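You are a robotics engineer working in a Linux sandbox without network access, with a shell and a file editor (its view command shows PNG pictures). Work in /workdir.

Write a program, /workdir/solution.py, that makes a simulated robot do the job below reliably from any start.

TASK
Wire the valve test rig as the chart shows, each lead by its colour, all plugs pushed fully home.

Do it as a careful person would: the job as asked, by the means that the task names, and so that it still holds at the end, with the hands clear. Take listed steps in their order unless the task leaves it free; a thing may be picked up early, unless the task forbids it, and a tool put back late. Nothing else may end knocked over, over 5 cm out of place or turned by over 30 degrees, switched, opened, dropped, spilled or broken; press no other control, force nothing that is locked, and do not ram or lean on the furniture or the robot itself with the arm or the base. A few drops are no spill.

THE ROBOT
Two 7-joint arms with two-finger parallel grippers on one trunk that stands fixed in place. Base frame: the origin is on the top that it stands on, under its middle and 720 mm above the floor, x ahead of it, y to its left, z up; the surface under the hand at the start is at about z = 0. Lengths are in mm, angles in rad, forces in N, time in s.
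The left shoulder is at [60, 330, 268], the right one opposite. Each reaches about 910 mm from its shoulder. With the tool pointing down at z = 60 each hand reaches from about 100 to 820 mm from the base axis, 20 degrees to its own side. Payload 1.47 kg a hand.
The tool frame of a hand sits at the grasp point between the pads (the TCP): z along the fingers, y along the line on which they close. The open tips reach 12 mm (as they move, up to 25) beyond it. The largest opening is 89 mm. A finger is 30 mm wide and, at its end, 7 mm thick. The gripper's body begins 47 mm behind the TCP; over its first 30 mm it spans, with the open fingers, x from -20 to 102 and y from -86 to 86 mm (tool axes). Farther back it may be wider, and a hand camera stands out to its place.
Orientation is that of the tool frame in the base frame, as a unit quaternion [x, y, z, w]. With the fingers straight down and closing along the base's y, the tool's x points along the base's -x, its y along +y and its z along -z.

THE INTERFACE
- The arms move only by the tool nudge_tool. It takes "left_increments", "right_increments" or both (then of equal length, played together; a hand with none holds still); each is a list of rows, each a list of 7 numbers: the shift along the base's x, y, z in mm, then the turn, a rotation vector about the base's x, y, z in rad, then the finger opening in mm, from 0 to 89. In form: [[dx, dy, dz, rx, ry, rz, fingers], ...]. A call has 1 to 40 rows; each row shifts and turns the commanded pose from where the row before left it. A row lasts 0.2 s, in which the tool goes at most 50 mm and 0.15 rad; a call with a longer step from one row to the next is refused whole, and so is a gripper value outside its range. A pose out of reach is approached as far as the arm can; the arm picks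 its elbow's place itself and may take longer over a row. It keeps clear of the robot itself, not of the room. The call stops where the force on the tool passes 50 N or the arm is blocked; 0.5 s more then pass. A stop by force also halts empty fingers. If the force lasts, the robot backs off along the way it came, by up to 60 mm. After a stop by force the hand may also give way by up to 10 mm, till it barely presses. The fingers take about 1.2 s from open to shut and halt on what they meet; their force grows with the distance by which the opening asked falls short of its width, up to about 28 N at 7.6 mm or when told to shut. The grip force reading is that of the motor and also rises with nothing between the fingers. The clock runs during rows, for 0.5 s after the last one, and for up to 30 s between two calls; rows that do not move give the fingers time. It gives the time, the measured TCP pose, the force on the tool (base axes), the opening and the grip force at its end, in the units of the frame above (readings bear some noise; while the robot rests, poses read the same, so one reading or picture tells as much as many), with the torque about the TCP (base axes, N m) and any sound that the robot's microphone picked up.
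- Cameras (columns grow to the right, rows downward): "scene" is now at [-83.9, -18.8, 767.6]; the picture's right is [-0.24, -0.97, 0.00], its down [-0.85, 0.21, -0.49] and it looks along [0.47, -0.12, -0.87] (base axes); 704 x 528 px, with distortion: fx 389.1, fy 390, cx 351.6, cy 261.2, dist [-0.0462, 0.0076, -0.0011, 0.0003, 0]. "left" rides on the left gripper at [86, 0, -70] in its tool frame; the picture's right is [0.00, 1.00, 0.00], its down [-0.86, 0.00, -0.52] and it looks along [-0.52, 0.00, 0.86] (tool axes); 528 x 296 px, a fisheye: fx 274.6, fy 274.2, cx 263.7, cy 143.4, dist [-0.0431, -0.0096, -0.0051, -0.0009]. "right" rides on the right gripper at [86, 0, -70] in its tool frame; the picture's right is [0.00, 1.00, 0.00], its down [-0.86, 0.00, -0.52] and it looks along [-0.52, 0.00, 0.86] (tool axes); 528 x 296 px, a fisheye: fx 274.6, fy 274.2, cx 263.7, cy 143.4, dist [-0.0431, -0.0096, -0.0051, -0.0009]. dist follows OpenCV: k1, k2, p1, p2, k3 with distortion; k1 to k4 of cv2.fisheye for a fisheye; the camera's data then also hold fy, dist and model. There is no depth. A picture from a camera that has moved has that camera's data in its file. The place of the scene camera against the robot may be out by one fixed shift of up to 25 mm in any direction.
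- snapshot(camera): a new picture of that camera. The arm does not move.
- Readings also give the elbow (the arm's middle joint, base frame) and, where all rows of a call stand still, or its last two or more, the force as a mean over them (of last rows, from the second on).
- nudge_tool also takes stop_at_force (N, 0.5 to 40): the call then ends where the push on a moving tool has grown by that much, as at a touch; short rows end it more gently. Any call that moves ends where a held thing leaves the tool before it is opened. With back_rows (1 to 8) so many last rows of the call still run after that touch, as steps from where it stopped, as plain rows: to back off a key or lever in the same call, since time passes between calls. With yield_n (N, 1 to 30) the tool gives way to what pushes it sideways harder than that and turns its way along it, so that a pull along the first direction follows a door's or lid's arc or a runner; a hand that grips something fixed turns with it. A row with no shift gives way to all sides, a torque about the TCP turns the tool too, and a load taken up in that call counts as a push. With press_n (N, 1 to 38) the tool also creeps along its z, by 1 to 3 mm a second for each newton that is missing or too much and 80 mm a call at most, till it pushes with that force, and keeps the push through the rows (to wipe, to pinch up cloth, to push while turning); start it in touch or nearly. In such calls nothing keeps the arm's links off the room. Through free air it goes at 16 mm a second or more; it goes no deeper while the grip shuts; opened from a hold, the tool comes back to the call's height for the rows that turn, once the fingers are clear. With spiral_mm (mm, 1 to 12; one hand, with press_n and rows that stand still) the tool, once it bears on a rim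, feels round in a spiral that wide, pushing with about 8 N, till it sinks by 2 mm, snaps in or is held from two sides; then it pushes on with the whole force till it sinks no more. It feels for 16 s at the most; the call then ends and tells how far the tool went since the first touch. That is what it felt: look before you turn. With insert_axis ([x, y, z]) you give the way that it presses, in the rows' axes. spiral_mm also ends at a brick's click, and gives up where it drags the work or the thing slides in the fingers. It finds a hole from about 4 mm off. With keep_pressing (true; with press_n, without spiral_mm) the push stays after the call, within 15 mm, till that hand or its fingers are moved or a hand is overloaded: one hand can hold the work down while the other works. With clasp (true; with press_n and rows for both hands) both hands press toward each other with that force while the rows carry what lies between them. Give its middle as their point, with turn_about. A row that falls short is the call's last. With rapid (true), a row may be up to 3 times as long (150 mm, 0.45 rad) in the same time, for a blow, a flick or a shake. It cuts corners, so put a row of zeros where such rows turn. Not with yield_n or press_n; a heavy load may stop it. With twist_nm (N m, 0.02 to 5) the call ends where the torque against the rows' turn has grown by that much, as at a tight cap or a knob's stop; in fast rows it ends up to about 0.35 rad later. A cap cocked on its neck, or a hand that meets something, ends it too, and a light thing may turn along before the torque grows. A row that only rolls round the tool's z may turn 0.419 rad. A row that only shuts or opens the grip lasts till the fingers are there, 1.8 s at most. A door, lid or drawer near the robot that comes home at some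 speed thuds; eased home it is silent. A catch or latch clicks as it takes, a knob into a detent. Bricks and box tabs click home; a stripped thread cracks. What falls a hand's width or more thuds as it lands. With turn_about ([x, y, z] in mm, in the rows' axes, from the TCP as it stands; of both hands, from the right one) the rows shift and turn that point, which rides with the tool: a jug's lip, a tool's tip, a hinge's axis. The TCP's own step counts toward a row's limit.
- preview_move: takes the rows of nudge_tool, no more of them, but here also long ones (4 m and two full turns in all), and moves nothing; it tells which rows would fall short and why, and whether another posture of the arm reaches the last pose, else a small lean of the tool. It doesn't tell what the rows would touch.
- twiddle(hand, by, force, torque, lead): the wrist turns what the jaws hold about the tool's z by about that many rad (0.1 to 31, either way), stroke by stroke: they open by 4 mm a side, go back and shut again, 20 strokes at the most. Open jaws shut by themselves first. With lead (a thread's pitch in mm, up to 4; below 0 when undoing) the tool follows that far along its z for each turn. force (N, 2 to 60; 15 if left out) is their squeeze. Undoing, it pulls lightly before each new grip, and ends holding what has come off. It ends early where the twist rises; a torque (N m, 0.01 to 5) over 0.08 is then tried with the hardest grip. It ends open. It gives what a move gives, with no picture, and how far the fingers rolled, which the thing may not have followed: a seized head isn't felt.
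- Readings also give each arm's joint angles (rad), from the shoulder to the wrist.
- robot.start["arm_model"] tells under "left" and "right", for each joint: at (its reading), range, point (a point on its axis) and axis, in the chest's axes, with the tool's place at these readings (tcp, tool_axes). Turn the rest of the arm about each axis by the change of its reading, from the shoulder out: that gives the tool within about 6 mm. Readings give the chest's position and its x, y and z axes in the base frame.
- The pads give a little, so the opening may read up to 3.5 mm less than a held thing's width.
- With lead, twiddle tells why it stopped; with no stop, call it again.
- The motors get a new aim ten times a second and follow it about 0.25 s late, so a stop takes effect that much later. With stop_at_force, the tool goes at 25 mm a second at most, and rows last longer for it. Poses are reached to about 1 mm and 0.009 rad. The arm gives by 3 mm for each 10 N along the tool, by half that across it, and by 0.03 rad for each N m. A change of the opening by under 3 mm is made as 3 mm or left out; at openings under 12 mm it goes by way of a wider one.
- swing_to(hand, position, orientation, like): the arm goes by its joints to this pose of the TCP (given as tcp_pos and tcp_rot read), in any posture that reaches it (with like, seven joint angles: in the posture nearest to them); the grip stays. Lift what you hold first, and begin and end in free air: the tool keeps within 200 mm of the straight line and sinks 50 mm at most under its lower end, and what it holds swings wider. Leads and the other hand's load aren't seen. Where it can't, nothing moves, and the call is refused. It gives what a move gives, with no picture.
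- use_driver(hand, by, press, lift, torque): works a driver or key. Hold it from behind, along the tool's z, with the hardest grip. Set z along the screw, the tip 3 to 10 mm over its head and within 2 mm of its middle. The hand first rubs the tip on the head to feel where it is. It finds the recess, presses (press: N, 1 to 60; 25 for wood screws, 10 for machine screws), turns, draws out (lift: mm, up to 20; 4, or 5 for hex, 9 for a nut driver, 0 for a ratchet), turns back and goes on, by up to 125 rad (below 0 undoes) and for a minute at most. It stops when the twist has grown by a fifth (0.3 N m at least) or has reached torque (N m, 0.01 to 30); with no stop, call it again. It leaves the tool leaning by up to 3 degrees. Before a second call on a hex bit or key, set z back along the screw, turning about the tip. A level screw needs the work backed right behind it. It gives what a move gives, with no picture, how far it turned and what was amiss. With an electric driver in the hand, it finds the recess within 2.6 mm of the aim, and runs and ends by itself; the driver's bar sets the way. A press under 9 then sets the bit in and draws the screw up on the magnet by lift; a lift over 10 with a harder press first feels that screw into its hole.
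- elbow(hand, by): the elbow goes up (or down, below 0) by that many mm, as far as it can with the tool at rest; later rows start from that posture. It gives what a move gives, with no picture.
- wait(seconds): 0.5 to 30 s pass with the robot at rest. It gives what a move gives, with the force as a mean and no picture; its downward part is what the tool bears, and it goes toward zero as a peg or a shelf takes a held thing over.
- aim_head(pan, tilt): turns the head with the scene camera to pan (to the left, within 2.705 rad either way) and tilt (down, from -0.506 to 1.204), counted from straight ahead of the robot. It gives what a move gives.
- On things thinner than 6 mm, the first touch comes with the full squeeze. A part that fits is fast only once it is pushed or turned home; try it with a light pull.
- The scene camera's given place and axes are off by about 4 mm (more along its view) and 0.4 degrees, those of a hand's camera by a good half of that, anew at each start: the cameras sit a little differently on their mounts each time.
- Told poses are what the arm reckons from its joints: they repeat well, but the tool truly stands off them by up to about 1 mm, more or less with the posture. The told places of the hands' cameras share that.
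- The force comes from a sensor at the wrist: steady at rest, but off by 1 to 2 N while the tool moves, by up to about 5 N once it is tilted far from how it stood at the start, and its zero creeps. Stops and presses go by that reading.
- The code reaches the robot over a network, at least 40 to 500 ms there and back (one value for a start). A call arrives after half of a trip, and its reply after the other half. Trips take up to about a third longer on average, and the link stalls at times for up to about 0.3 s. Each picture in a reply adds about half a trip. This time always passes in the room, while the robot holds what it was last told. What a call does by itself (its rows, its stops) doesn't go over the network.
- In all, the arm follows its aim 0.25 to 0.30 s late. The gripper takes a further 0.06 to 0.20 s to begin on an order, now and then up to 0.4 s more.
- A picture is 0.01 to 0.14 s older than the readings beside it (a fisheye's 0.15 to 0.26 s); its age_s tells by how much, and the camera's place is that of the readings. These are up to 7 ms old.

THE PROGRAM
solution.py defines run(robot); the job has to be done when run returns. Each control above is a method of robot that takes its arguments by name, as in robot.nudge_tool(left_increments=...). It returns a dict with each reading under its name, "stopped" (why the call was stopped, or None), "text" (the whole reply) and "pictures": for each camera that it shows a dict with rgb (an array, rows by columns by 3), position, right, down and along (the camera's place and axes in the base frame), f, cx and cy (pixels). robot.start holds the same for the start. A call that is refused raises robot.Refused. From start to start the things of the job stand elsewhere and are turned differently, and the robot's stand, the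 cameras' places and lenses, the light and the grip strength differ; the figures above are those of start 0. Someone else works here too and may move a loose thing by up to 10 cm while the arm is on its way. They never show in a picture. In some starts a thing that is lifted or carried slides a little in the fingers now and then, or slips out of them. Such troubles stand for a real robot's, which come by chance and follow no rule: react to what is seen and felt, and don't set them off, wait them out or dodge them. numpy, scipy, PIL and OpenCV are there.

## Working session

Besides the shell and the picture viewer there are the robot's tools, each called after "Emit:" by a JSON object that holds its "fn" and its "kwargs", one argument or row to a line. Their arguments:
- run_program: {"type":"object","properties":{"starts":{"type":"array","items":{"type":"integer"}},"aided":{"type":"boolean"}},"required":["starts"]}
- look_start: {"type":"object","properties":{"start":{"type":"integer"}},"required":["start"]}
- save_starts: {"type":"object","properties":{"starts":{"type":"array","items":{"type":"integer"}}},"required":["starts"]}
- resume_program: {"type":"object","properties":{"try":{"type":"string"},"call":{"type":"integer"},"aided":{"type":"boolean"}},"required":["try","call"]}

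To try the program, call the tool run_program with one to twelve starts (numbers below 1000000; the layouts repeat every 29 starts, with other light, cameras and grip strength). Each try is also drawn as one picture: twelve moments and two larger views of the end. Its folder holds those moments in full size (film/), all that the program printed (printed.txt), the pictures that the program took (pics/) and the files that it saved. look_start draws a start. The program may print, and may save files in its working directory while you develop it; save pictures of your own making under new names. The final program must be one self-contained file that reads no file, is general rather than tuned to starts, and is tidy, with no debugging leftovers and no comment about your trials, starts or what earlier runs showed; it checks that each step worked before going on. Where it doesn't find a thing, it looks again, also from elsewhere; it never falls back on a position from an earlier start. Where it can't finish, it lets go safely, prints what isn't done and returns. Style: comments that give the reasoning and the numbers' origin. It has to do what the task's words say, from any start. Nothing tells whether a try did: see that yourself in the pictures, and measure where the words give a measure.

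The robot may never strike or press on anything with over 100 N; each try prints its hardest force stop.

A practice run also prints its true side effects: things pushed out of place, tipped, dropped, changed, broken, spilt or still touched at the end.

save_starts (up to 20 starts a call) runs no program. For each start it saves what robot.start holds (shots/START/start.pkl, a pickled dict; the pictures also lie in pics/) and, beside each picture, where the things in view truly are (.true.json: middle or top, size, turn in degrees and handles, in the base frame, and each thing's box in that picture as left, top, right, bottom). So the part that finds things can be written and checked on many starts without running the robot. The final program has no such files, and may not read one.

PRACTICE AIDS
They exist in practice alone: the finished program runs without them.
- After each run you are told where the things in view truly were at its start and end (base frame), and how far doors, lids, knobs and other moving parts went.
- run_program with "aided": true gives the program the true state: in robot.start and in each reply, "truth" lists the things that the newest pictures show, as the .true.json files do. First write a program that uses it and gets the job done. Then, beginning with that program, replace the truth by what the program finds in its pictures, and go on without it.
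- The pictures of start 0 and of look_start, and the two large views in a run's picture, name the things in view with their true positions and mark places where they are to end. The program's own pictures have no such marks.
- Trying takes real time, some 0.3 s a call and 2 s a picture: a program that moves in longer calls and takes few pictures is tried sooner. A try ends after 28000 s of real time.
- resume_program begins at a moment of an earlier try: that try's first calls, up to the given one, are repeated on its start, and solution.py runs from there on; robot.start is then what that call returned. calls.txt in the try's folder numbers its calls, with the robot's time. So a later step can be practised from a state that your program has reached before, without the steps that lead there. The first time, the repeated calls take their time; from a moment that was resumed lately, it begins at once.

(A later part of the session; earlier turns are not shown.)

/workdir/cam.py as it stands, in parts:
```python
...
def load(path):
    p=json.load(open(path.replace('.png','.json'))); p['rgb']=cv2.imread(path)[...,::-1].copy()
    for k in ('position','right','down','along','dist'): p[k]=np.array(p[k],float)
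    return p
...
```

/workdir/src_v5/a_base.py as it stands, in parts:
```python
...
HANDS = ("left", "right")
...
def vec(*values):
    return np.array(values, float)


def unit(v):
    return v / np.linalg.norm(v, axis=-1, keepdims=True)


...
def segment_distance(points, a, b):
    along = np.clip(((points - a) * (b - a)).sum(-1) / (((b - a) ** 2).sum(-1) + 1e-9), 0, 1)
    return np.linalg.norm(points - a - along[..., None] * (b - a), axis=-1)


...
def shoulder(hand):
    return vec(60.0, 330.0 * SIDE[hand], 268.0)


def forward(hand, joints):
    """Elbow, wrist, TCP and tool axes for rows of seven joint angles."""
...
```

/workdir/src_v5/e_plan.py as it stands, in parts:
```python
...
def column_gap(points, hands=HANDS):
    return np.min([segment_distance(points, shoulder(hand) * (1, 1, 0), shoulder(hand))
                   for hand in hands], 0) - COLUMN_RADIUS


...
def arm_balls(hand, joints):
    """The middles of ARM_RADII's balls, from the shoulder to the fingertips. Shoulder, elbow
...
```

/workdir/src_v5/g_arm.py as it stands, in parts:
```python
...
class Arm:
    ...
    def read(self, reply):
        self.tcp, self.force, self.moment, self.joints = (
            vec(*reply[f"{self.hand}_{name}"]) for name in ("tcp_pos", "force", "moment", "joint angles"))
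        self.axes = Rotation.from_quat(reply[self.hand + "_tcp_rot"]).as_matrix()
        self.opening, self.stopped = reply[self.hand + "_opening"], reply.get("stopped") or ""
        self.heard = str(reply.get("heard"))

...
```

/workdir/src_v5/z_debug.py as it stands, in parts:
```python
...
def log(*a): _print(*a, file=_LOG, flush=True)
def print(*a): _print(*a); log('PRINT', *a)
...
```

```bash
cd /workdir && grep -B3 "held up" runs/030_start1*/log.txt | cut -c15-330 | grep -v '^$' | head -100
```

```text
122/log.txt-87 t104 travel<tow l swing  -> [ 344.6 -139.3   54.3] [-67.8  -0.  -32. ] F [0.1 0.1 0. ] M [-1  2 -1] op 14.0 g 28.3 gap 78 q4 2.17 q7 -2.05 Q 0.05,0.64,0.83,2.17,-1.67,0.19,-2.05  
122/log.txt-87 travel<tow swing_to REFUSED it found no way there; nothing moved 0.70,0.56,0.11,1.92,-2.21,-0.34,-1.50
122/log.txt-88 t105 travel<tow l nudge [-10.7  -2.2  -0.2] -> [ 333.  -141.7   53.9] [-82.2  -0.1 -32.3] F [-0.4 -0.2  0.3] M [ 7 -4  2] op 14.0 g 28.6 gap 63 q4 2.20 q7 -2.58 Q -0.03,0.71,0.89,2.20,-1.41,0.13,-2.58  
122/log.txt:PRINT TRIGGER: the left arm was held up
122/log.txt-576 t711 travel<tow r swing  -> [128.2 -97.7  51. ] [108.9   0.1  -5.8] F [-0.1 -0.3  0.1] M [6 0 1] op 3.9 g 27.7 gap 95 q4 2.60 q7 -0.87 Q 1.22,0.02,-0.05,2.60,-2.98,-0.45,-0.87  
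122/log.txt-577 t712 travel<tow r swing  -> [ 135.2 -103.9   51. ] [109.4   0.   -5.8] F [-0.4 -0.1  0. ] M [ 3 -4  1] op 3.9 g 28.2 gap 93 q4 2.61 q7 -0.93 Q 1.20,0.02,-0.07,2.61,-2.98,-0.45,-0.93  
122/log.txt-578 t714 travel<tow r swing  -> [ 139.4 -109.7   51.6] [110.    0.1  -5.7] F [-0.4  0.   0.1] M [ 1 -4  1] op 3.9 g 27.4 gap 91 q4 2.62 q7 -0.97 Q 1.18,0.01,-0.08,2.62,-2.97,-0.46,-0.97  
122/log.txt:PRINT HEAT B: the right arm was held up
122/log.txt-613 t763 travel<tow r swing  -> [129.6 -97.9  50.8] [110.1  -0.   -5.6] F [-0.5 -0.2  0.3] M [ 4 -7  1] op 3.9 g 27.9 gap 99 q4 2.59 q7 -0.90 Q 1.32,0.03,-0.15,2.59,-2.98,-0.46,-0.90  
122/log.txt-614 t764 travel<tow r swing  -> [ 137.  -104.2   50.9] [109.8   0.   -5.4] F [-0.3 -0.2  0.3] M [ 4 -4  1] op 3.9 g 27.5 gap 104 q4 2.60 q7 -0.93 Q 1.30,0.02,-0.17,2.60,-2.98,-0.46,-0.93  
122/log.txt-615 t766 travel<tow r swing  -> [ 141.5 -110.9   51.4] [109.3   0.1  -5.4] F [-0.5  0.1  0.4] M [-1 -5  1] op 3.9 g 28.0 gap 101 q4 2.62 q7 -0.95 Q 1.28,0.01,-0.18,2.62,-2.98,-0.46,-0.95  
122/log.txt:PRINT HEAT B: the right arm was held up
126/log.txt-173 t233 travel<connect r nudge [ 13.4 -13.9  -0.6] -> [ 202.9 -218.6  100. ] [ 59.2  -0.  -10. ] F [ 0.1  0.4 -0.2] M [-1  2 -1] op 13.9 g 28.0 gap 89 q4 2.87 q7 0.34 Q 1.53,-0.61,-0.63,2.87,2.60,-0.68,0.34  
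126/log.txt-173 travel<connect swing_to REFUSED it found no way there; nothing moved 1.36,-0.58,-0.60,2.87,2.59,-0.66,0.50
126/log.txt-174 t234 travel<connect r nudge [ 19.9 -24.4  -1.4] -> [ 202.9 -218.5  100. ] [ 59.2   0.1 -10. ] F [ 0.2  0.2 -0.2] M [0 3 0] op 13.9 g 28.2 gap 89 q4 2.87 q7 0.33 Q 1.53,-0.61,-0.63,2.87,2.60,-0.68,0.33  
126/log.txt:PRINT TRIGGER: the right arm was held up
126/log.txt-224 t300 travel<connect r nudge [ 11.7 -15.3  -0.6] -> [ 218.8 -235.    99.1] [50.1  0.1 -9.9] F [0.1 0.3 0.3] M [-1  3  0] op 13.9 g 27.5 gap 92 q4 2.86 q7 0.36 Q 1.41,-0.58,-0.64,2.86,2.60,-0.66,0.36  
126/log.txt-224 travel<connect swing_to REFUSED it found no way there; nothing moved 1.30,-0.56,-0.61,2.86,2.58,-0.65,0.53
126/log.txt-225 t301 travel<connect r nudge [ 11.1 -17.4  -1.2] -> [ 218.7 -235.    99. ] [50.1  0.1 -9.9] F [-0.1  0.3  0.3] M [ 0 -1  0] op 13.9 g 27.8 gap 92 q4 2.86 q7 0.36 Q 1.41,-0.58,-0.64,2.86,2.60,-0.66,0.36  
126/log.txt:PRINT TRIGGER: the right arm was held up
126/log.txt-1639 t2174 travel<connect r nudge [ 10.  -11.4  -0.7] -> [ 219.9 -251.9   98.6] [50.1  0.  -9.7] F [0.  0.7 0.4] M [-7  0  1] op 13.9 g 28.2 gap 86 q4 2.88 q7 0.25 Q 1.30,-0.61,-0.63,2.88,2.62,-0.67,0.25  
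126/log.txt-1639 travel<connect swing_to REFUSED it found no way there; nothing moved 1.23,-0.58,-0.61,2.87,2.59,-0.66,0.48
126/log.txt-1640 t2175 travel<connect r nudge [ 11.5 -13.8  -1. ] -> [ 220.1 -251.7   98.7] [50.2 -0.  -9.8] F [-0.3  0.4  0.3] M [-2 -3  1] op 13.9 g 28.0 gap 86 q4 2.88 q7 0.25 Q 1.30,-0.61,-0.63,2.88,2.62,-0.67,0.25  
126/log.txt:PRINT TRIGGER: the right arm was held up
126/log.txt-1940 t2579 travel<connect r swing  -> [ 222.8 -263.2   98.2] [ 51.   -0.2 -10.2] F [ 0.2  0.  -0.1] M [5 6 1] op 13.9 g 27.5 gap 87 q4 2.89 q7 0.24 Q 1.29,-0.66,-0.67,2.89,2.56,-0.69,0.24  
126/log.txt-1940 travel<connect swing_to REFUSED it found no way there; nothing moved 1.15,-0.58,-0.61,2.88,2.56,-0.66,0.60
126/log.txt-1941 t2580 travel<connect r nudge [ 16.1 -18.8  -1.5] -> [ 226.7 -267.9   97.8] [ 45.1  -0.1 -10.1] F [ 0.2  0.2 -0.1] M [3 6 0] op 13.9 g 28.2 gap 87 q4 2.89 q7 0.30 Q 1.24,-0.64,-0.65,2.89,2.57,-0.68,0.30  
126/log.txt:PRINT TRIGGER: the right arm was held up
126/log.txt-1991 t2645 travel<connect r swing  -> [ 223.2 -263.6   98.2] [ 50.    0.  -10.3] F [0.  0.2 0.4] M [ 3  3 -1] op 13.5 g 28.1 gap 86 q4 2.89 q7 0.23 Q 1.26,-0.65,-0.66,2.89,2.58,-0.68,0.23  
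126/log.txt-1991 travel<connect swing_to REFUSED it found no way there; nothing moved 1.14,-0.57,-0.60,2.88,2.57,-0.65,0.60
126/log.txt-1992 t2646 travel<connect r nudge [ 15.4 -18.5  -1.5] -> [ 224.9 -266.1   98.2] [ 46.3  -0.  -10.2] F [0.3 0.  0.1] M [3 8 1] op 13.5 g 28.4 gap 85 q4 2.89 q7 0.27 Q 1.23,-0.64,-0.64,2.89,2.59,-0.68,0.27  
126/log.txt:PRINT TRIGGER: the right arm was held up
126/log.txt-2107 t2802 travel<connect r nudge [ 11.  -11.3  -1.1] -> [ 216.5 -247.5   99.6] [52.4  0.2 -9.8] F [-0.2  0.3  0. ] M [-1 -1 -1] op 13.5 g 28.8 gap 86 q4 2.88 q7 0.27 Q 1.35,-0.63,-0.64,2.88,2.60,-0.68,0.27  
126/log.txt-2107 travel<connect swing_to REFUSED it found no way there; nothing moved 1.26,-0.59,-0.62,2.88,2.58,-0.67,0.48
126/log.txt-2108 t2803 travel<connect r nudge [ 12.8 -15.3  -1.5] -> [ 216.4 -247.5   99.6] [52.4  0.2 -9.8] F [-0.3  0.2 -0.1] M [ 1 -2 -1] op 13.5 g 27.5 gap 86 q4 2.88 q7 0.27 Q 1.35,-0.63,-0.64,2.88,2.60,-0.68,0.27  
126/log.txt:PRINT TRIGGER: the right arm was held up
126/log.txt-2378 t3159 travel<connect r swing  -> [ 237.4 -335.4   96.6] [ 24.5   0.2 -10.4] F [-0.2 -0.1  0.5] M [ 2 -3  2] op 13.9 g 27.8 gap 85 q4 2.88 q7 0.19 Q 0.79,-0.61,-0.63,2.88,2.62,-0.65,0.19  
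126/log.txt-2378 travel<connect swing_to REFUSED it found no way there; nothing moved 0.82,-0.52,-0.54,2.85,2.66,-0.62,0.49
126/log.txt-2379 t3160 travel<connect r nudge [10.2 15.   0.6] -> [ 238.3 -334.    97.2] [ 22.9   0.1 -10.1] F [ 0.1 -0.1  0.5] M [2 3 2] op 13.9 g 27.8 gap 85 q4 2.88 q7 0.22 Q 0.79,-0.59,-0.62,2.88,2.63,-0.65,0.22  
126/log.txt:PRINT TRIGGER: the right arm was held up
126/log.txt-2429 t3227 travel<connect r swing  -> [ 236.9 -334.9   96.4] [ 24.5  -0.2 -10.2] F [ 0.4 -0.1  0.2] M [2 7 2] op 13.9 g 27.5 gap 84 q4 2.88 q7 0.20 Q 0.79,-0.61,-0.62,2.88,2.62,-0.65,0.20  
126/log.txt-2429 travel<connect swing_to REFUSED it found no way there; nothing moved 0.83,-0.51,-0.53,2.85,2.66,-0.62,0.50
126/log.txt-2430 t3228 travel<connect r nudge [10.5 15.   0.8] -> [ 237.9 -334.2   96.5] [ 23.5  -0.2 -10.1] F [ 0.1 -0.2  0. ] M [3 1 2] op 13.9 g 28.1 gap 84 q4 2.88 q7 0.22 Q 0.79,-0.59,-0.61,2.88,2.63,-0.65,0.22  
126/log.txt:PRINT TRIGGER: the right arm was held up
126/log.txt-2515 t3344 travel<connect r swing  -> [ 235.3 -339.9   96.8] [ 23.4   0.3 -10. ] F [ 0.2 -0.2  0.5] M [3 3 2] op 13.9 g 28.3 gap 84 q4 2.88 q7 0.18 Q 0.77,-0.61,-0.64,2.88,2.62,-0.66,0.18  
126/log.txt-2515 travel<connect swing_to REFUSED it found no way there; nothing moved 0.81,-0.52,-0.54,2.85,2.66,-0.63,0.49
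126/log.txt-2516 t3344 travel<connect r nudge [11.5 17.2  0.5] -> [ 236.9 -337.6   96.4] [22.2  0.  -9.9] F [0.2 0.7 0.4] M [-9  4  0] op 13.9 g 27.7 gap 84 q4 2.88 q7 0.21 Q 0.77,-0.59,-0.62,2.88,2.63,-0.65,0.21  
126/log.txt:PRINT TRIGGER: the right arm was held up
126/log.txt-2565 t3410 travel<connect r nudge [ 8.4 19.8 -1.1] -> [ 234.3 -338.8   97.4] [ 22.9  -0.  -10.1] F [0.  0.  0.6] M [1 2 2] op 13.9 g 27.8 gap 76 q4 2.88 q7 0.07 Q 0.66,-0.57,-0.56,2.88,2.72,-0.63,0.07  
126/log.txt-2565 travel<connect swing_to REFUSED it found no way there; nothing moved 0.76,-0.50,-0.50,2.85,2.70,-0.61,0.44
126/log.txt-2566 t3411 travel<connect r nudge [11.1 16.5 -0.9] -> [ 234.3 -338.8   97.4] [ 23.1   0.1 -10.1] F [0.2 0.  0.5] M [1 4 2] op 13.9 g 28.5 gap 77 q4 2.88 q7 0.07 Q 0.66,-0.57,-0.56,2.88,2.71,-0.63,0.07  
126/log.txt:PRINT TRIGGER: the right arm was held up
126/log.txt-2719 t3619 travel<connect r nudge [ 7.8 14.1 -1.2] -> [ 232.1 -336.8   96.1] [ 24.9   0.1 -10.1] F [0.2 0.1 0.6] M [0 4 2] op 13.9 g 28.0 gap 79 q4 2.89 q7 0.14 Q 0.74,-0.61,-0.61,2.89,2.65,-0.65,0.14  
126/log.txt-2719 travel<connect swing_to REFUSED it found no way there; nothing moved 0.83,-0.52,-0.54,2.86,2.65,-0.63,0.49
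126/log.txt-2720 t3620 travel<connect r nudge [12.7 15.4  0.2] -> [ 232.1 -336.9   96.2] [ 24.9   0.1 -10.1] F [0.2 0.1 0.7] M [-1  4  2] op 13.9 g 27.8 gap 79 q4 2.89 q7 0.14 Q 0.74,-0.61,-0.61,2.89,2.65,-0.65,0.14  
126/log.txt:PRINT TRIGGER: the right arm was held up
126/log.txt-2778 t3696 travel<connect r nudge [ 7.8 14.6 -0.6] -> [ 231.5 -336.    96.6] [25.2 -0.1 -9.9] F [0.4 0.4 0.9] M [-5  6  0] op 13.9 g 28.1 gap 78 q4 2.89 q7 0.14 Q 0.74,-0.61,-0.60,2.89,2.65,-0.65,0.14  
126/log.txt-2778 travel<connect swing_to REFUSED it found no way there; nothing moved 0.83,-0.52,-0.54,2.86,2.65,-0.63,0.49
126/log.txt-2779 t3697 travel<connect r nudge [13.  15.2 -0.2] -> [ 231.5 -336.    96.6] [25.2 -0.1 -9.9] F [0.2 0.3 0.9] M [-4  4  0] op 13.9 g 27.6 gap 78 q4 2.89 q7 0.14 Q 0.74,-0.61,-0.60,2.89,2.65,-0.65,0.14  
126/log.txt:PRINT TRIGGER: the right arm was held up
126/log.txt-2893 t3847 travel<connect r nudge [ 7.8 15.9 -0.9] -> [ 232.8 -337.4   96.5] [24.2 -0.1 -9.8] F [0.3 0.1 0.3] M [0 4 1] op 13.9 g 28.5 gap 80 q4 2.88 q7 0.16 Q 0.75,-0.60,-0.60,2.88,2.65,-0.66,0.16  
126/log.txt-2893 travel<connect swing_to REFUSED it found no way there; nothing moved 0.83,-0.52,-0.54,2.86,2.65,-0.63,0.50
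126/log.txt-2894 t3848 travel<connect r nudge [12.4 15.9  0. ] -> [ 232.9 -337.4   96.5] [24.3 -0.1 -9.8] F [0.2 0.1 0.3] M [0 2 1] op 13.9 g 27.7 gap 80 q4 2.88 q7 0.16 Q 0.75,-0.60,-0.60,2.88,2.65,-0.66,0.16  
126/log.txt:PRINT TRIGGER: the right arm was held up
```

```bash
cd /workdir && cat > t60.py <<'E'
exec(open('dev.py').read())
import re
acc=[];ref=[];blk=[]
for d in sorted(glob.glob('runs/02[0-9]_*')+glob.glob('runs/03*')):
    try: L=open(d+'/log.txt').read().split('\n')
    except: continue
    h=None
    for i,l in enumerate(L):
        m=re.match(r'(\d+) t\d+ (\S+) ([lr]) (\w+).* Q (\S+)',l)
        if m and 'aim_h' not in l:
            h=HANDS[m[3]=='r']; q=np.array(m[5].split(','),float); acc.append((h,q,d,int(m[1])))
            if i+1<len(L) and 'held up' in L[i+1] and 'REFUSED' in L[i-1]: blk.append((h,q,d,int(m[1])))
        m=re.match(r'(\d+) (\S+) swing_to REFUSED (.*) (\S+)$',l)
        if m and ',' in m[4]:
            m2=re.match(r'(\d+) t\d+ (\S+) ([lr]) ',L[i+1])
            if m2: ref.append((HANDS[m2[3]=='r'],np.array(m[4].split(','),float),d,int(m[1]),m[3]))
pickle.dump((acc,ref,blk),open('sets60.pkl','wb'))
print(len(acc),len(ref),len(blk))
def feat(h,q):
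    b=arm_balls(h,q)[0]; el,wr,tcp,ax=(r[0] for r in forward(h,q)); cam=tcp+ax@vec(88,0,-72)
    return dict(cam_col=column_gap(cam,[h])+60,cam_sh=np.linalg.norm(cam-shoulder(h)),cam_mot=np.linalg.norm(cam-b[0]),cam_fore=segment_distance(cam,el,wr),cam_up=segment_distance(cam,shoulder(h),el),wr_mot=np.linalg.norm(wr-b[0]),fl_mot=np.linalg.norm(b[10]-b[0]),wr_sh=np.linalg.norm(wr-shoulder(h)),wr_col=column_gap(wr,[h])+60,fl_col=column_gap(b[10],[h])+60,body_col=column_gap(b[11],[h])+60,camz=cam[2])
for h,q,d,n in blk: print(d[5:],n,h[0],q,{k:int(v) for k,v in feat(h,q).items()})
E
python t60.py | cut -c1-330
```

```text
24660 33 16
026_start9 60 l [ 1.11 -0.35 -0.79  2.89  2.24  0.01  0.41] {'cam_col': 195, 'cam_sh': 278, 'cam_mot': 355, 'cam_fore': 237, 'cam_up': 278, 'wr_mot': 301, 'fl_mot': 321, 'wr_sh': 213, 'wr_col': 213, 'fl_col': 216, 'body_col': 261, 'camz': 69}
026_start9 83 l [ 1.   -0.32 -0.66  2.92  2.18  0.05  0.52] {'cam_col': 189, 'cam_sh': 277, 'cam_mot': 349, 'cam_fore': 236, 'cam_up': 277, 'wr_mot': 285, 'fl_mot': 314, 'wr_sh': 204, 'wr_col': 204, 'fl_col': 212, 'body_col': 257, 'camz': 65}
030_start122 88 l [-0.03  0.71  0.89  2.2  -1.41  0.13 -2.58] {'cam_col': 444, 'cam_sh': 486, 'cam_mot': 409, 'cam_fore': 181, 'cam_up': 476, 'wr_mot': 335, 'fl_mot': 387, 'wr_sh': 405, 'wr_col': 403, 'fl_col': 468, 'body_col': 517, 'camz': 70}
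030_start126 174 r [ 1.53 -0.61 -0.63  2.87  2.6  -0.68  0.33] {'cam_col': 95, 'cam_sh': 146, 'cam_mot': 231, 'cam_fore': 237, 'cam_up': 146, 'wr_mot': 297, 'fl_mot': 252, 'wr_sh': 219, 'wr_col': 219, 'fl_col': 155, 'body_col': 170, 'camz': 156}
030_start126 225 r [ 1.41 -0.58 -0.64  2.86  2.6  -0.66  0.36] {'cam_col': 96, 'cam_sh': 149, 'cam_mot': 233, 'cam_fore': 237, 'cam_up': 149, 'wr_mot': 301, 'fl_mot': 256, 'wr_sh': 222, 'wr_col': 222, 'fl_col': 159, 'body_col': 174, 'camz': 154}
030_start126 1640 r [ 1.3  -0.61 -0.63  2.88  2.62 -0.67  0.25] {'cam_col': 94, 'cam_sh': 147, 'cam_mot': 231, 'cam_fore': 238, 'cam_up': 147, 'wr_mot': 295, 'fl_mot': 248, 'wr_sh': 216, 'wr_col': 216, 'fl_col': 151, 'body_col': 166, 'camz': 153}
030_start126 1941 r [ 1.24 -0.64 -0.65  2.89  2.57 -0.68  0.3 ] {'cam_col': 96, 'cam_sh': 150, 'cam_mot': 235, 'cam_fore': 238, 'cam_up': 150, 'wr_mot': 293, 'fl_mot': 250, 'wr_sh': 213, 'wr_col': 213, 'fl_col': 152, 'body_col': 167, 'camz': 152}
030_start126 1992 r [ 1.23 -0.64 -0.64  2.89  2.59 -0.68  0.27] {'cam_col': 95, 'cam_sh': 148, 'cam_mot': 233, 'cam_fore': 238, 'cam_up': 148, 'wr_mot': 292, 'fl_mot': 248, 'wr_sh': 213, 'wr_col': 213, 'fl_col': 150, 'body_col': 166, 'camz': 153}
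030_start126 2108 r [ 1.35 -0.63 -0.64  2.88  2.6  -0.68  0.27] {'cam_col': 95, 'cam_sh': 148, 'cam_mot': 233, 'cam_fore': 238, 'cam_up': 148, 'wr_mot': 295, 'fl_mot': 250, 'wr_sh': 216, 'wr_col': 216, 'fl_col': 152, 'body_col': 167, 'camz': 155}
030_start126 2379 r [ 0.79 -0.59 -0.62  2.88  2.63 -0.65  0.22] {'cam_col': 95, 'cam_sh': 151, 'cam_mot': 234, 'cam_fore': 238, 'cam_up': 151, 'wr_mot': 294, 'fl_mot': 248, 'wr_sh': 216, 'wr_col': 216, 'fl_col': 152, 'body_col': 167, 'camz': 151}
030_start126 2430 r [ 0.79 -0.59 -0.61  2.88  2.63 -0.65  0.22] {'cam_col': 96, 'cam_sh': 151, 'cam_mot': 234, 'cam_fore': 238, 'cam_up': 151, 'wr_mot': 293, 'fl_mot': 247, 'wr_sh': 216, 'wr_col': 216, 'fl_col': 152, 'body_col': 167, 'camz': 151}
030_start126 2516 r [ 0.77 -0.59 -0.62  2.88  2.63 -0.65  0.21] {'cam_col': 96, 'cam_sh': 151, 'cam_mot': 235, 'cam_fore': 239, 'cam_up': 151, 'wr_mot': 294, 'fl_mot': 248, 'wr_sh': 216, 'wr_col': 216, 'fl_col': 152, 'body_col': 167, 'camz': 151}
030_start126 2566 r [ 0.66 -0.57 -0.56  2.88  2.71 -0.63  0.07] {'cam_col': 95, 'cam_sh': 150, 'cam_mot': 232, 'cam_fore': 239, 'cam_up': 150, 'wr_mot': 290, 'fl_mot': 240, 'wr_sh': 216, 'wr_col': 216, 'fl_col': 148, 'body_col': 163, 'camz': 151}
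030_start126 2720 r [ 0.74 -0.61 -0.61  2.89  2.65 -0.65  0.14] {'cam_col': 95, 'cam_sh': 151, 'cam_mot': 234, 'cam_fore': 239, 'cam_up': 151, 'wr_mot': 290, 'fl_mot': 243, 'wr_sh': 213, 'wr_col': 213, 'fl_col': 148, 'body_col': 163, 'camz': 150}
030_start126 2779 r [ 0.74 -0.61 -0.6   2.89  2.65 -0.65  0.14] {'cam_col': 96, 'cam_sh': 151, 'cam_mot': 234, 'cam_fore': 239, 'cam_up': 151, 'wr_mot': 290, 'fl_mot': 243, 'wr_sh': 213, 'wr_col': 213, 'fl_col': 148, 'body_col': 163, 'camz': 151}
030_start126 2894 r [ 0.75 -0.6  -0.6   2.88  2.65 -0.66  0.16] {'cam_col': 96, 'cam_sh': 149, 'cam_mot': 233, 'cam_fore': 239, 'cam_up': 149, 'wr_mot': 293, 'fl_mot': 245, 'wr_sh': 216, 'wr_col': 216, 'fl_col': 150, 'body_col': 165, 'camz': 154}
```

```bash
cd /workdir && cat > t61.py <<'E'
exec(open('dev.py').read())
acc,ref,blk=pickle.load(open('sets60.pkl','rb'))
rows=[]
for h in HANDS:
    A=[a for a in acc if a[0]==h]; Q=np.array([a[1] for a in A]); el,wr,tcp,ax=forward(h,Q); cam=tcp+ax@vec(88,0,-72); g=column_gap(cam)+60
    seen=set()
    for k in np.argsort(g)[:400]:
        key=(A[k][2],A[k][3]//40)
        if key in seen or g[k]>112: continue
        seen.add(key); d=(cam[k]-shoulder(h))*(1,1,0)
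        print(h,A[k][2][5:],A[k][3],'g %.0f'%g[k],cam[k].round(),'dir in tool',(-unit(d)@ax[k]).round(2))
print('refused')
for h,q,d,n,t in ref:
    el,wr,tcp,ax=(r[0] for r in forward(h,q)); cam=tcp+ax@vec(88,0,-72); print(d[5:],n,h[0],q,'cam %.0f z %.0f'%(column_gap(cam)+60,cam[2]),t[:40])
E
python t61.py | cut -c1-200
```

```text
left 025_start4 860 g 97 [ 147. -288.  114.] dir in tool [-0.86  0.5   0.1 ]
left 026_start9 449 g 101 [161. 333. 114.] dir in tool [ 0.14  0.99 -0.01]
left 025_start4 759 g 105 [ 156. -288.  170.] dir in tool [-0.89  0.44  0.09]
left 025_start4 761 g 105 [ 155. -286.  253.] dir in tool [-0.89  0.44  0.09]
left 025_start9 696 g 105 [164. 340. 245.] dir in tool [ 0.98 -0.09 -0.16]
left 026_start9 905 g 105 [165. 330. 202.] dir in tool [ 0.23 -0.97 -0.04]
left 026_start9 724 g 106 [165. 339. 245.] dir in tool [ 0.98 -0.09 -0.17]
left 026_start9 438 g 106 [166. 332. 253.] dir in tool [ 0.07  1.   -0.01]
left 026_start9 591 g 106 [160. 294. 238.] dir in tool [ 0.91  0.34 -0.22]
left 025_start9 550 g 107 [161. 294. 237.] dir in tool [ 0.91  0.33 -0.24]
right 030_start126 2565 g 93 [ 141. -376.  151.] dir in tool [ 0.59  0.8  -0.1 ]
right 030_start126 1639 g 94 [ 154. -328.  154.] dir in tool [ 0.65  0.76 -0.1 ]
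right 030_start126 1641 g 94 [ 154. -328.  154.] dir in tool [ 0.65  0.76 -0.1 ]
right 030_start126 173 g 95 [ 151. -303.  157.] dir in tool [ 0.73  0.68 -0.12]
right 030_start126 2106 g 95 [ 155. -327.  156.] dir in tool [ 0.62  0.78 -0.1 ]
right 030_start126 2617 g 95 [ 149. -365.  263.] dir in tool [ 0.36 -0.93 -0.03]
right 030_start126 1992 g 95 [ 155. -338.  154.] dir in tool [ 0.62  0.78 -0.11]
right 030_start126 2719 g 96 [ 142. -379.  151.] dir in tool [ 0.56  0.82 -0.1 ]
right 030_start126 2720 g 96 [ 142. -379.  151.] dir in tool [ 0.56  0.82 -0.1 ]
right 030_start126 2379 g 96 [ 145. -374.  151.] dir in tool [ 0.63  0.77 -0.11]
right 030_start126 2778 g 96 [ 143. -379.  151.] dir in tool [ 0.56  0.82 -0.1 ]
right 030_start126 2430 g 96 [ 146. -374.  152.] dir in tool [ 0.63  0.77 -0.11]
right 030_start126 2516 g 97 [ 145. -376.  151.] dir in tool [ 0.62  0.78 -0.11]
right 030_start126 2893 g 97 [ 144. -378.  154.] dir in tool [ 0.58  0.81 -0.1 ]
right 030_start126 1941 g 97 [ 156. -338.  153.] dir in tool [ 0.63  0.77 -0.11]
right 030_start126 225 g 97 [ 155. -311.  154.] dir in tool [ 0.76  0.63 -0.13]
right 030_start126 118 g 97 [ 153. -303.  164.] dir in tool [ 0.37  0.93 -0.03]
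right 030_start126 1727 g 97 [ 153. -358.  152.] dir in tool [ 0.98 -0.1  -0.17]
right 030_start126 273 g 98 [ 158. -321.  152.] dir in tool [ 0.93  0.34 -0.16]
right 030_start126 122 g 98 [ 154. -301.  113.] dir in tool [ 0.38  0.92 -0.03]
right 030_start126 300 g 99 [ 158. -319.  153.] dir in tool [ 0.93  0.32 -0.17]
right 030_start126 1828 g 103 [ 162. -319.  206.] dir in tool [ 0.33  0.94 -0.05]
right 025_start4 1010 g 104 [ 112. -251.  312.] dir in tool [ 0.99  0.06 -0.1 ]
right 025_start4 995 g 105 [ 115. -251.  311.] dir in tool [ 0.99  0.12 -0.1 ]
right 030_start123 730 g 106 [ 159. -367.  238.] dir in tool [ 0.91  0.35 -0.22]
right 026_start16 31 g 106 [ 154. -282.  246.] dir in tool [ 0.88 -0.44 -0.19]
right 030_start126 685 g 106 [ 125. -415.  143.] dir in tool [ 0.69  0.7  -0.17]
right 030_start126 2473 g 107 [ 150. -387.  114.] dir in tool [ 0.69 -0.72 -0.07]
right 026_start16 812 g 107 [ 161. -366.  238.] dir in tool [ 0.91  0.34 -0.23]
right 030_start126 1768 g 107 [ 167. -323.  157.] dir in tool [ 0.26  0.96 -0.04]
right 025_start16 734 g 108 [ 161. -366.  238.] dir in tool [ 0.91  0.34 -0.24]
right 030_start126 2233 g 109 [ 156. -381.  246.] dir in tool [ 0.12  0.99 -0.03]
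right 030_start126 919 g 109 [ 168. -312.  157.] dir in tool [ 0.3   0.95 -0.05]
right 030_start126 920 g 109 [ 168. -312.  157.] dir in tool [ 0.3   0.95 -0.05]
right 030_start126 2290 g 110 [ 170. -336.  165.] dir in tool [ 0.04 -1.    0.01]
right 030_start126 633 g 110 [ 170. -339.  244.] dir in tool [-0.   -1.    0.01]
right 026_start19 243 g 110 [ 167. -301.  247.] dir in tool [ 0.95 -0.25 -0.17]
refused
026_start16 635 r [ 1.25  0.76 -2.19  3.05  0.99  1.37  0.15] cam 198 z 68 it found no way there; nothing moved
026_start19 142 l [ 1.4   0.38 -0.22  1.68  0.14  0.99  2.7 ] cam 281 z 256 it found no way there; nothing moved
026_start19 327 l [-0.35 -0.39  1.    1.79 -1.31  0.54 -1.88] cam 561 z 542 it found no way there; nothing moved
026_start9 59 l [ 1.68 -1.08 -1.35  3.05  1.26 -0.78  1.15] cam 195 z 69 it found no way there; nothing moved
026_start9 82 l [ 1.71 -1.14 -1.37  3.05  1.25 -0.84  1.15] cam 193 z 68 it found no way there; nothing moved
026_start9 155 r [ 0.8   0.18  0.42  1.95 -0.33  1.54 -0.4 ] cam 283 z 205 it found no way there; nothing moved
030_start117 85 l [ 0.31 -0.33  1.03  2.87  1.68  0.61  0.95] cam 253 z 71 it found no way there; nothing moved
030_start117 86 l [ 0.07 -0.37  1.23  2.83  1.68  0.69  0.95] cam 264 z 69 it found no way there; nothing moved
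030_start122 87 l [ 0.7   0.56  0.11  1.92 -2.21 -0.34 -1.5 ] cam 396 z 69 it found no way there; nothing moved
030_start126 172 r [ 1.46 -0.6  -0.62  2.87  2.59 -0.67  0.4 ] cam 94 z 155 it found no way there; nothing moved
030_start126 173 r [ 1.36 -0.58 -0.6   2.87  2.59 -0.66  0.5 ] cam 91 z 154 it found no way there; nothing moved
030_start126 223 r [ 1.4  -0.6  -0.64  2.87  2.56 -0.67  0.45] cam 96 z 154 it found no way there; nothing moved
030_start126 224 r [ 1.3  -0.56 -0.61  2.86  2.58 -0.65  0.53] cam 94 z 153 it found no way there; nothing moved
030_start126 272 r [ 1.14 -0.52 -0.6   2.84  2.6  -0.63  0.55] cam 98 z 153 it found no way there; nothing moved
030_start126 1638 r [ 1.27 -0.61 -0.63  2.88  2.58 -0.67  0.4 ] cam 93 z 154 it found no way there; nothing moved
030_start126 1639 r [ 1.23 -0.58 -0.61  2.87  2.59 -0.66  0.48] cam 91 z 154 it found no way there; nothing moved
030_start126 1940 r [ 1.15 -0.58 -0.61  2.88  2.56 -0.66  0.6 ] cam 88 z 152 it found no way there; nothing moved
030_start126 1991 r [ 1.14 -0.57 -0.6   2.88  2.57 -0.65  0.6 ] cam 88 z 151 it found no way there; nothing moved
030_start126 2106 r [ 1.29 -0.61 -0.63  2.88  2.58 -0.67  0.4 ] cam 93 z 154 it found no way there; nothing moved
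030_start126 2107 r [ 1.26 -0.59 -0.62  2.88  2.58 -0.67  0.48] cam 88 z 153 it found no way there; nothing moved
030_start126 2378 r [ 0.82 -0.52 -0.54  2.85  2.66 -0.62  0.49] cam 92 z 153 it found no way there; nothing moved
030_start126 2429 r [ 0.83 -0.51 -0.53  2.85  2.66 -0.62  0.5 ] cam 91 z 153 it found no way there; nothing moved
030_start126 2515 r [ 0.81 -0.52 -0.54  2.85  2.66 -0.63  0.49] cam 90 z 154 it found no way there; nothing moved
030_start126 2564 r [ 0.75 -0.6  -0.6   2.88  2.65 -0.65  0.2 ] cam 95 z 153 it found no way there; nothing moved
030_start126 2565 r [ 0.76 -0.5  -0.5   2.85  2.7  -0.61  0.44] cam 89 z 153 it found no way there; nothing moved
030_start126 2566 r [ 0.66 -0.57 -0.56  2.88  2.72 -0.63  0.07] cam 93 z 151 it found no way there; nothing moved
030_start126 2718 r [ 0.81 -0.59 -0.58  2.89  2.63 -0.65  0.35] cam 87 z 152 it found no way there; nothing moved
030_start126 2719 r [ 0.83 -0.52 -0.54  2.86  2.65 -0.63  0.49] cam 88 z 153 it found no way there; nothing moved
030_start126 2777 r [ 0.82 -0.59 -0.58  2.89  2.63 -0.65  0.35] cam 87 z 152 it found no way there; nothing moved
030_start126 2778 r [ 0.83 -0.52 -0.54  2.86  2.65 -0.63  0.49] cam 88 z 153 it found no way there; nothing moved
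030_start126 2892 r [ 0.82 -0.59 -0.59  2.89  2.62 -0.65  0.35] cam 88 z 151 it found no way there; nothing moved
030_start126 2893 r [ 0.83 -0.52 -0.54  2.86  2.65 -0.63  0.5 ] cam 88 z 153 it found no way there; nothing moved
030_start128 514 r [ 0.78 -0.75 -0.91  3.06 -0.85  1.37 -0.  ] cam 193 z 68 it found no way there; nothing moved
```

```bash
cd /workdir && awk 'NR>=0' runs/030_start122/log.txt | grep -n "" | sed -n '/:DO 5[56][0-9] /,/SURVEY/p' | cut -c1-280 | head -60; sed -n '/^DO 50 /,/^SURVEY/p' runs/030_start122/log.txt | cut -c1-280 | head -60
```

```text
588:DO 559 tow right HEAT B socket [423.7 -61.2  40. ] aim [-0.5  0.7  0.1] [-308.2  -48.3   26.3  110.2    5.7    0. ] [-284.2  -72.2   26.3  110.2    5.7    0. ]
589:560 t689 take<tow r nudge [0. 0. 0.] -> [ 280.  -441.1  450.3] [-52.5  -0.1  20.1] F [-0.4 -0.4  0.4] M [ 4 -5 -2] op 16.8 g 0.0 gap 61 q4 1.76 q7 -2.34 Q 0.44,-0.57,-0.64,1.76,-0.08,2.10,-2.34  
590:561 t691 approach<take r swing  -> [ 478.3 -457.5  501.3] [-54.2   2.7 -39.9] F [ 0.   0.  -0.2] M [-1  0  2] op 16.8 g 0.1 gap 104 q4 1.93 q7 -2.00 Q 0.46,-0.50,-0.34,1.93,-0.76,1.33,-2.00  
591:562 t692 approach<take r swing  -> [ 555.6 -162.2  577.5] [ -6.   -0.8 -82.5] F [-0.3 -0.2 -0.1] M [ 0 -1  6] op 16.8 g 0.0 gap 130 q4 2.09 q7 -1.64 Q 0.51,-0.44,-0.04,2.09,-1.47,0.58,-1.64  
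592:563 t695 approach<take r swing  -> [328.3  95.3 383.9] [ 61.3 -18.5 -64.2] F [-0.4 -0.5  0.3] M [-1  1  2] op 16.8 g 0.0 gap 141 q4 2.25 q7 -1.29 Q 0.58,-0.37,0.23,2.25,-2.17,-0.18,-1.29  
593:564 t697 approach<take r swing  -> [115.4 -85.7 190.6] [110.3   0.   -5.8] F [-0.3 -0.2  0.3] M [ 3 -3  1] op 16.8 g 0.0 gap 40 q4 2.42 q7 -0.96 Q 0.62,-0.31,0.52,2.42,-2.86,-0.94,-0.96  
594:565 t698 approach<take r swing  -> [115.7 -85.5 145.4] [110.3   0.   -5.8] F [-0.3 -0.2  0.5] M [ 3 -4  1] op 16.8 g 0.0 gap 48 q4 2.48 q7 -0.87 Q 0.81,-0.20,0.39,2.48,-2.93,-0.78,-0.87  
595:566 t699 approach<take r swing  -> [115.7 -86.3 101.3] [110.3   0.   -5.8] F [-0.2 -0.5  0.7] M [ 6 -2  1] op 16.8 g 0.0 gap 59 q4 2.54 q7 -0.82 Q 0.95,-0.10,0.29,2.54,-2.98,-0.62,-0.82  
596:567 t700 take<tow r nudge [0. 0. 0.] -> [115.8 -86.2 101.6] [110.3   0.   -5.8] F [-0.2 -0.3  0.5] M [ 4 -1  1] op 16.8 g 0.0 gap 58 q4 2.54 q7 -0.82 Q 0.95,-0.10,0.29,2.54,-2.98,-0.62,-0.82  
597:568 take<tow snap right
598:569 t702 travel<take r swing  -> [117.2 -85.6  51.7] [108.9   0.1  -5.8] F [-0.4 -0.3  0.3] M [ 5 -5  1] op 16.8 g 0.0 gap 83 q4 2.57 q7 -0.79 Q 1.27,0.04,-0.03,2.57,-2.99,-0.46,-0.79  
599:570 t702 take<tow r nudge [0. 0. 0.] -> [117.2 -85.7  51.4] [109.    0.1  -5.9] F [-0.5 -0.2  0.2] M [ 3 -5  1] op 16.8 g 0.0 gap 83 q4 2.57 q7 -0.79 Q 1.27,0.04,-0.03,2.57,-3.00,-0.46,-0.79  
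600:571 take<tow snap right
601:572 t704 take<tow r nudge stop [-0.2 -0.  -7.1] -> [117.2 -85.5  44.2] [108.9   0.1  -5.8] F [-0.5 -0.2  0.3] M [ 2 -5  1] op 16.8 g 0.1 gap 83 q4 2.57 q7 -0.81 Q 1.26,0.07,-0.03,2.57,-2.99,-0.43,-0.81  
602:573 t706 touch_down<take r nudge stop [ -0.2  -0.2 -21.9] -> [117.6 -85.2  26.6] [108.9   0.1  -5.8] F [-0.8 -0.2  1.2] M [ 2 -7  1] op 16.8 g 0.2 gap 83 q4 2.57 q7 -0.84 Q 1.25,0.12,-0.02,2.57,-2.96,-0.38,-0.84  stopped in row 11 (right hand): the force on the tool changed b
603:574 t708 take<tow r nudge [0. 0. 0.] -> [117.6 -85.2  26.5] [108.9   0.1  -5.8] F [-0.5 -0.2  0.4] M [ 2 -5  1] op 3.9 g 28.6 gap 83 q4 2.57 q7 -0.84 Q 1.25,0.12,-0.02,2.57,-2.96,-0.38,-0.84  
604:575 t710 lift<tow r nudge stop [ 0.  0. 25.] -> [117.3 -85.2  51.5] [108.9   0.   -5.8] F [-0.6 -0.7  0. ] M [ 9 -8  0] op 3.9 g 28.2 gap 82 q4 2.56 q7 -0.79 Q 1.26,0.04,-0.02,2.56,-3.00,-0.46,-0.79  
605:576 t711 travel<tow r swing  -> [128.2 -97.7  51. ] [108.9   0.1  -5.8] F [-0.1 -0.3  0.1] M [6 0 1] op 3.9 g 27.7 gap 95 q4 2.60 q7 -0.87 Q 1.22,0.02,-0.05,2.60,-2.98,-0.45,-0.87  
606:577 t712 travel<tow r swing  -> [ 135.2 -103.9   51. ] [109.4   0.   -5.8] F [-0.4 -0.1  0. ] M [ 3 -4  1] op 3.9 g 28.2 gap 93 q4 2.61 q7 -0.93 Q 1.20,0.02,-0.07,2.61,-2.98,-0.45,-0.93  
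607:578 t714 travel<tow r swing  -> [ 139.4 -109.7   51.6] [110.    0.1  -5.7] F [-0.4  0.   0.1] M [ 1 -4  1] op 3.9 g 27.4 gap 91 q4 2.62 q7 -0.97 Q 1.18,0.01,-0.08,2.62,-2.97,-0.46,-0.97  
608:PRINT HEAT B: the right arm was held up
609:579 t715 let_go<work r swing  -> [ 135.4 -103.7   51.2] [109.6   0.1  -5.7] F [-0.2 -0.3 -0.4] M [ 6 -2  1] op 3.9 g 28.0 gap 93 q4 2.61 q7 -0.93 Q 1.20,0.02,-0.07,2.61,-2.98,-0.46,-0.93  
610:580 t716 let_go<work r swing  -> [129.6 -96.6  50.8] [109.2   0.   -5.8] F [ 0.  -0.3  0.1] M [2 1 1] op 3.9 g 28.3 gap 96 q4 2.59 q7 -0.87 Q 1.22,0.03,-0.05,2.59,-2.99,-0.45,-0.87  
611:581 t717 let_go<work r swing  -> [117.2 -84.   51.9] [109.2   0.   -5.8] F [-0.5 -0.3  0.1] M [ 3 -7  0] op 3.9 g 28.4 gap 81 q4 2.56 q7 -0.78 Q 1.26,0.05,-0.01,2.56,-3.00,-0.46,-0.78  
612:582 t720 touch_down<let_go r nudge stop [  0.    0.  -29.6] -> [117.5 -84.3  26.3] [109.2   0.1  -5.7] F [-0.4 -0.2  1.1] M [ 2 -3  1] op 3.9 g 27.7 gap 83 q4 2.57 q7 -0.83 Q 1.24,0.12,-0.01,2.57,-2.97,-0.38,-0.83  stopped in row 15 (right hand): the force on the tool changed
613:583 t721 let_go<work r nudge [0. 0. 0.] -> [117.3 -84.3  26.7] [109.2   0.1  -5.7] F [-1.7 -0.1  1.7] M [ 1 -5  0] op 23.8 g 0.0 gap 82 q4 2.57 q7 -0.83 Q 1.24,0.12,-0.01,2.57,-2.97,-0.38,-0.83  
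614:584 t723 let_go<work r nudge [ 0.  0. 25.] -> [117.8 -84.   51.2] [109.    0.   -5.8] F [-0.1  0.1  0.4] M [-1 -1  2] op 24.2 g 0.1 gap 82 q4 2.56 q7 -0.79 Q 1.25,0.05,-0.01,2.56,-3.00,-0.46,-0.79  
615:585 t724 park<let_go r swing  -> [118.  -84.2 102.7] [109.   -0.   -5.9] F [-0.4 -0.2  0.5] M [ 3 -4  2] op 24.2 g 0.0 gap 52 q4 2.53 q7 -0.81 Q 0.85,-0.10,0.37,2.53,-2.97,-0.63,-0.81  
616:586 t725 park<let_go r swing  -> [117.5 -83.8 146.9] [109.1  -0.2  -5.9] F [-0.4 -0.1  0.6] M [ 1 -4  0] op 24.2 g 0.0 gap 45 q4 2.48 q7 -0.86 Q 0.77,-0.21,0.43,2.48,-2.92,-0.78,-0.86  
617:587 t726 park<let_go r swing  -> [117.8 -83.7 190. ] [109.   -0.2  -5.9] F [-0.1 -0.2  0.2] M [ 3 -1  1] op 24.2 g 0.0 gap 46 q4 2.41 q7 -0.91 Q 0.66,-0.29,0.49,2.41,-2.88,-0.93,-0.91  
618:588 t727 park<let_go r swing  -> [330.1  96.3 381.6] [ 61.  -17.5 -64. ] F [-0.6 -0.8  0.4] M [1 1 2] op 24.2 g 0.1 gap 142 q4 2.24 q7 -1.27 Q 0.58,-0.36,0.23,2.24,-2.18,-0.18,-1.27  
619:589 t730 park<let_go r swing  -> [ 559.8 -163.7  573.4] [ -6.2  -0.5 -82. ] F [-0.1 -0.2  0.2] M [0 3 5] op 24.2 g 0.1 gap 131 q4 2.09 q7 -1.63 Q 0.51,-0.43,-0.05,2.09,-1.47,0.58,-1.63  
620:590 t732 park<let_go r swing  -> [ 478.3 -458.9  498.2] [-54.6   2.3 -40. ] F [-0.8  0.1  0.4] M [ 2 -2  5] op 24.2 g 0.0 gap 106 q4 1.93 q7 -2.00 Q 0.45,-0.50,-0.33,1.93,-0.76,1.33,-2.00  
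621:591 t733 park<let_go r swing  -> [ 280.5 -440.6  449.5] [-52.7   0.   20.2] F [-0.3 -0.3  0.4] M [ 2 -4  0] op 24.2 g 0.0 gap 62 q4 1.76 q7 -2.35 Q 0.42,-0.57,-0.63,1.76,-0.07,2.10,-2.35  
622:592 scene_view<survey snap scene
623:593 t734 survey<work l nudge [0. 0. 0.] -> [280.1 359.  449.9] [33.2 -0.1 19.9] F [0.  0.2 1.1] M [ 0 -6  1] op 23.8 g 0.0 gap 254 q4 1.82 q7 -2.40 Q 0.56,-0.59,-0.49,1.82,-0.04,2.11,-2.40  
624:594 survey<work snap left
625:595 t736 survey<work r nudge [0. 0. 0.] -> [ 280.  -441.2  450.4] [-52.7  -0.   20.3] F [-0.2 -0.5  0.4] M [ 4 -3 -1] op 24.2 g 0.1 gap 61 q4 1.76 q7 -2.35 Q 0.42,-0.56,-0.63,1.76,-0.07,2.10,-2.35  
626:596 survey<work snap right
627:SURVEY 591 HEATB:(-323,2,108|0.82) VBHEAT:(-204,-331,-71|0.92) VADRIVE:(-222,284,113|0.76) VBDRIVE:(-156,-355,-91|0.83) LIGHTPOWER:(-156,352,91|0.80) CAMERATRIGGER:(-76,-391,-71|0.76)
```

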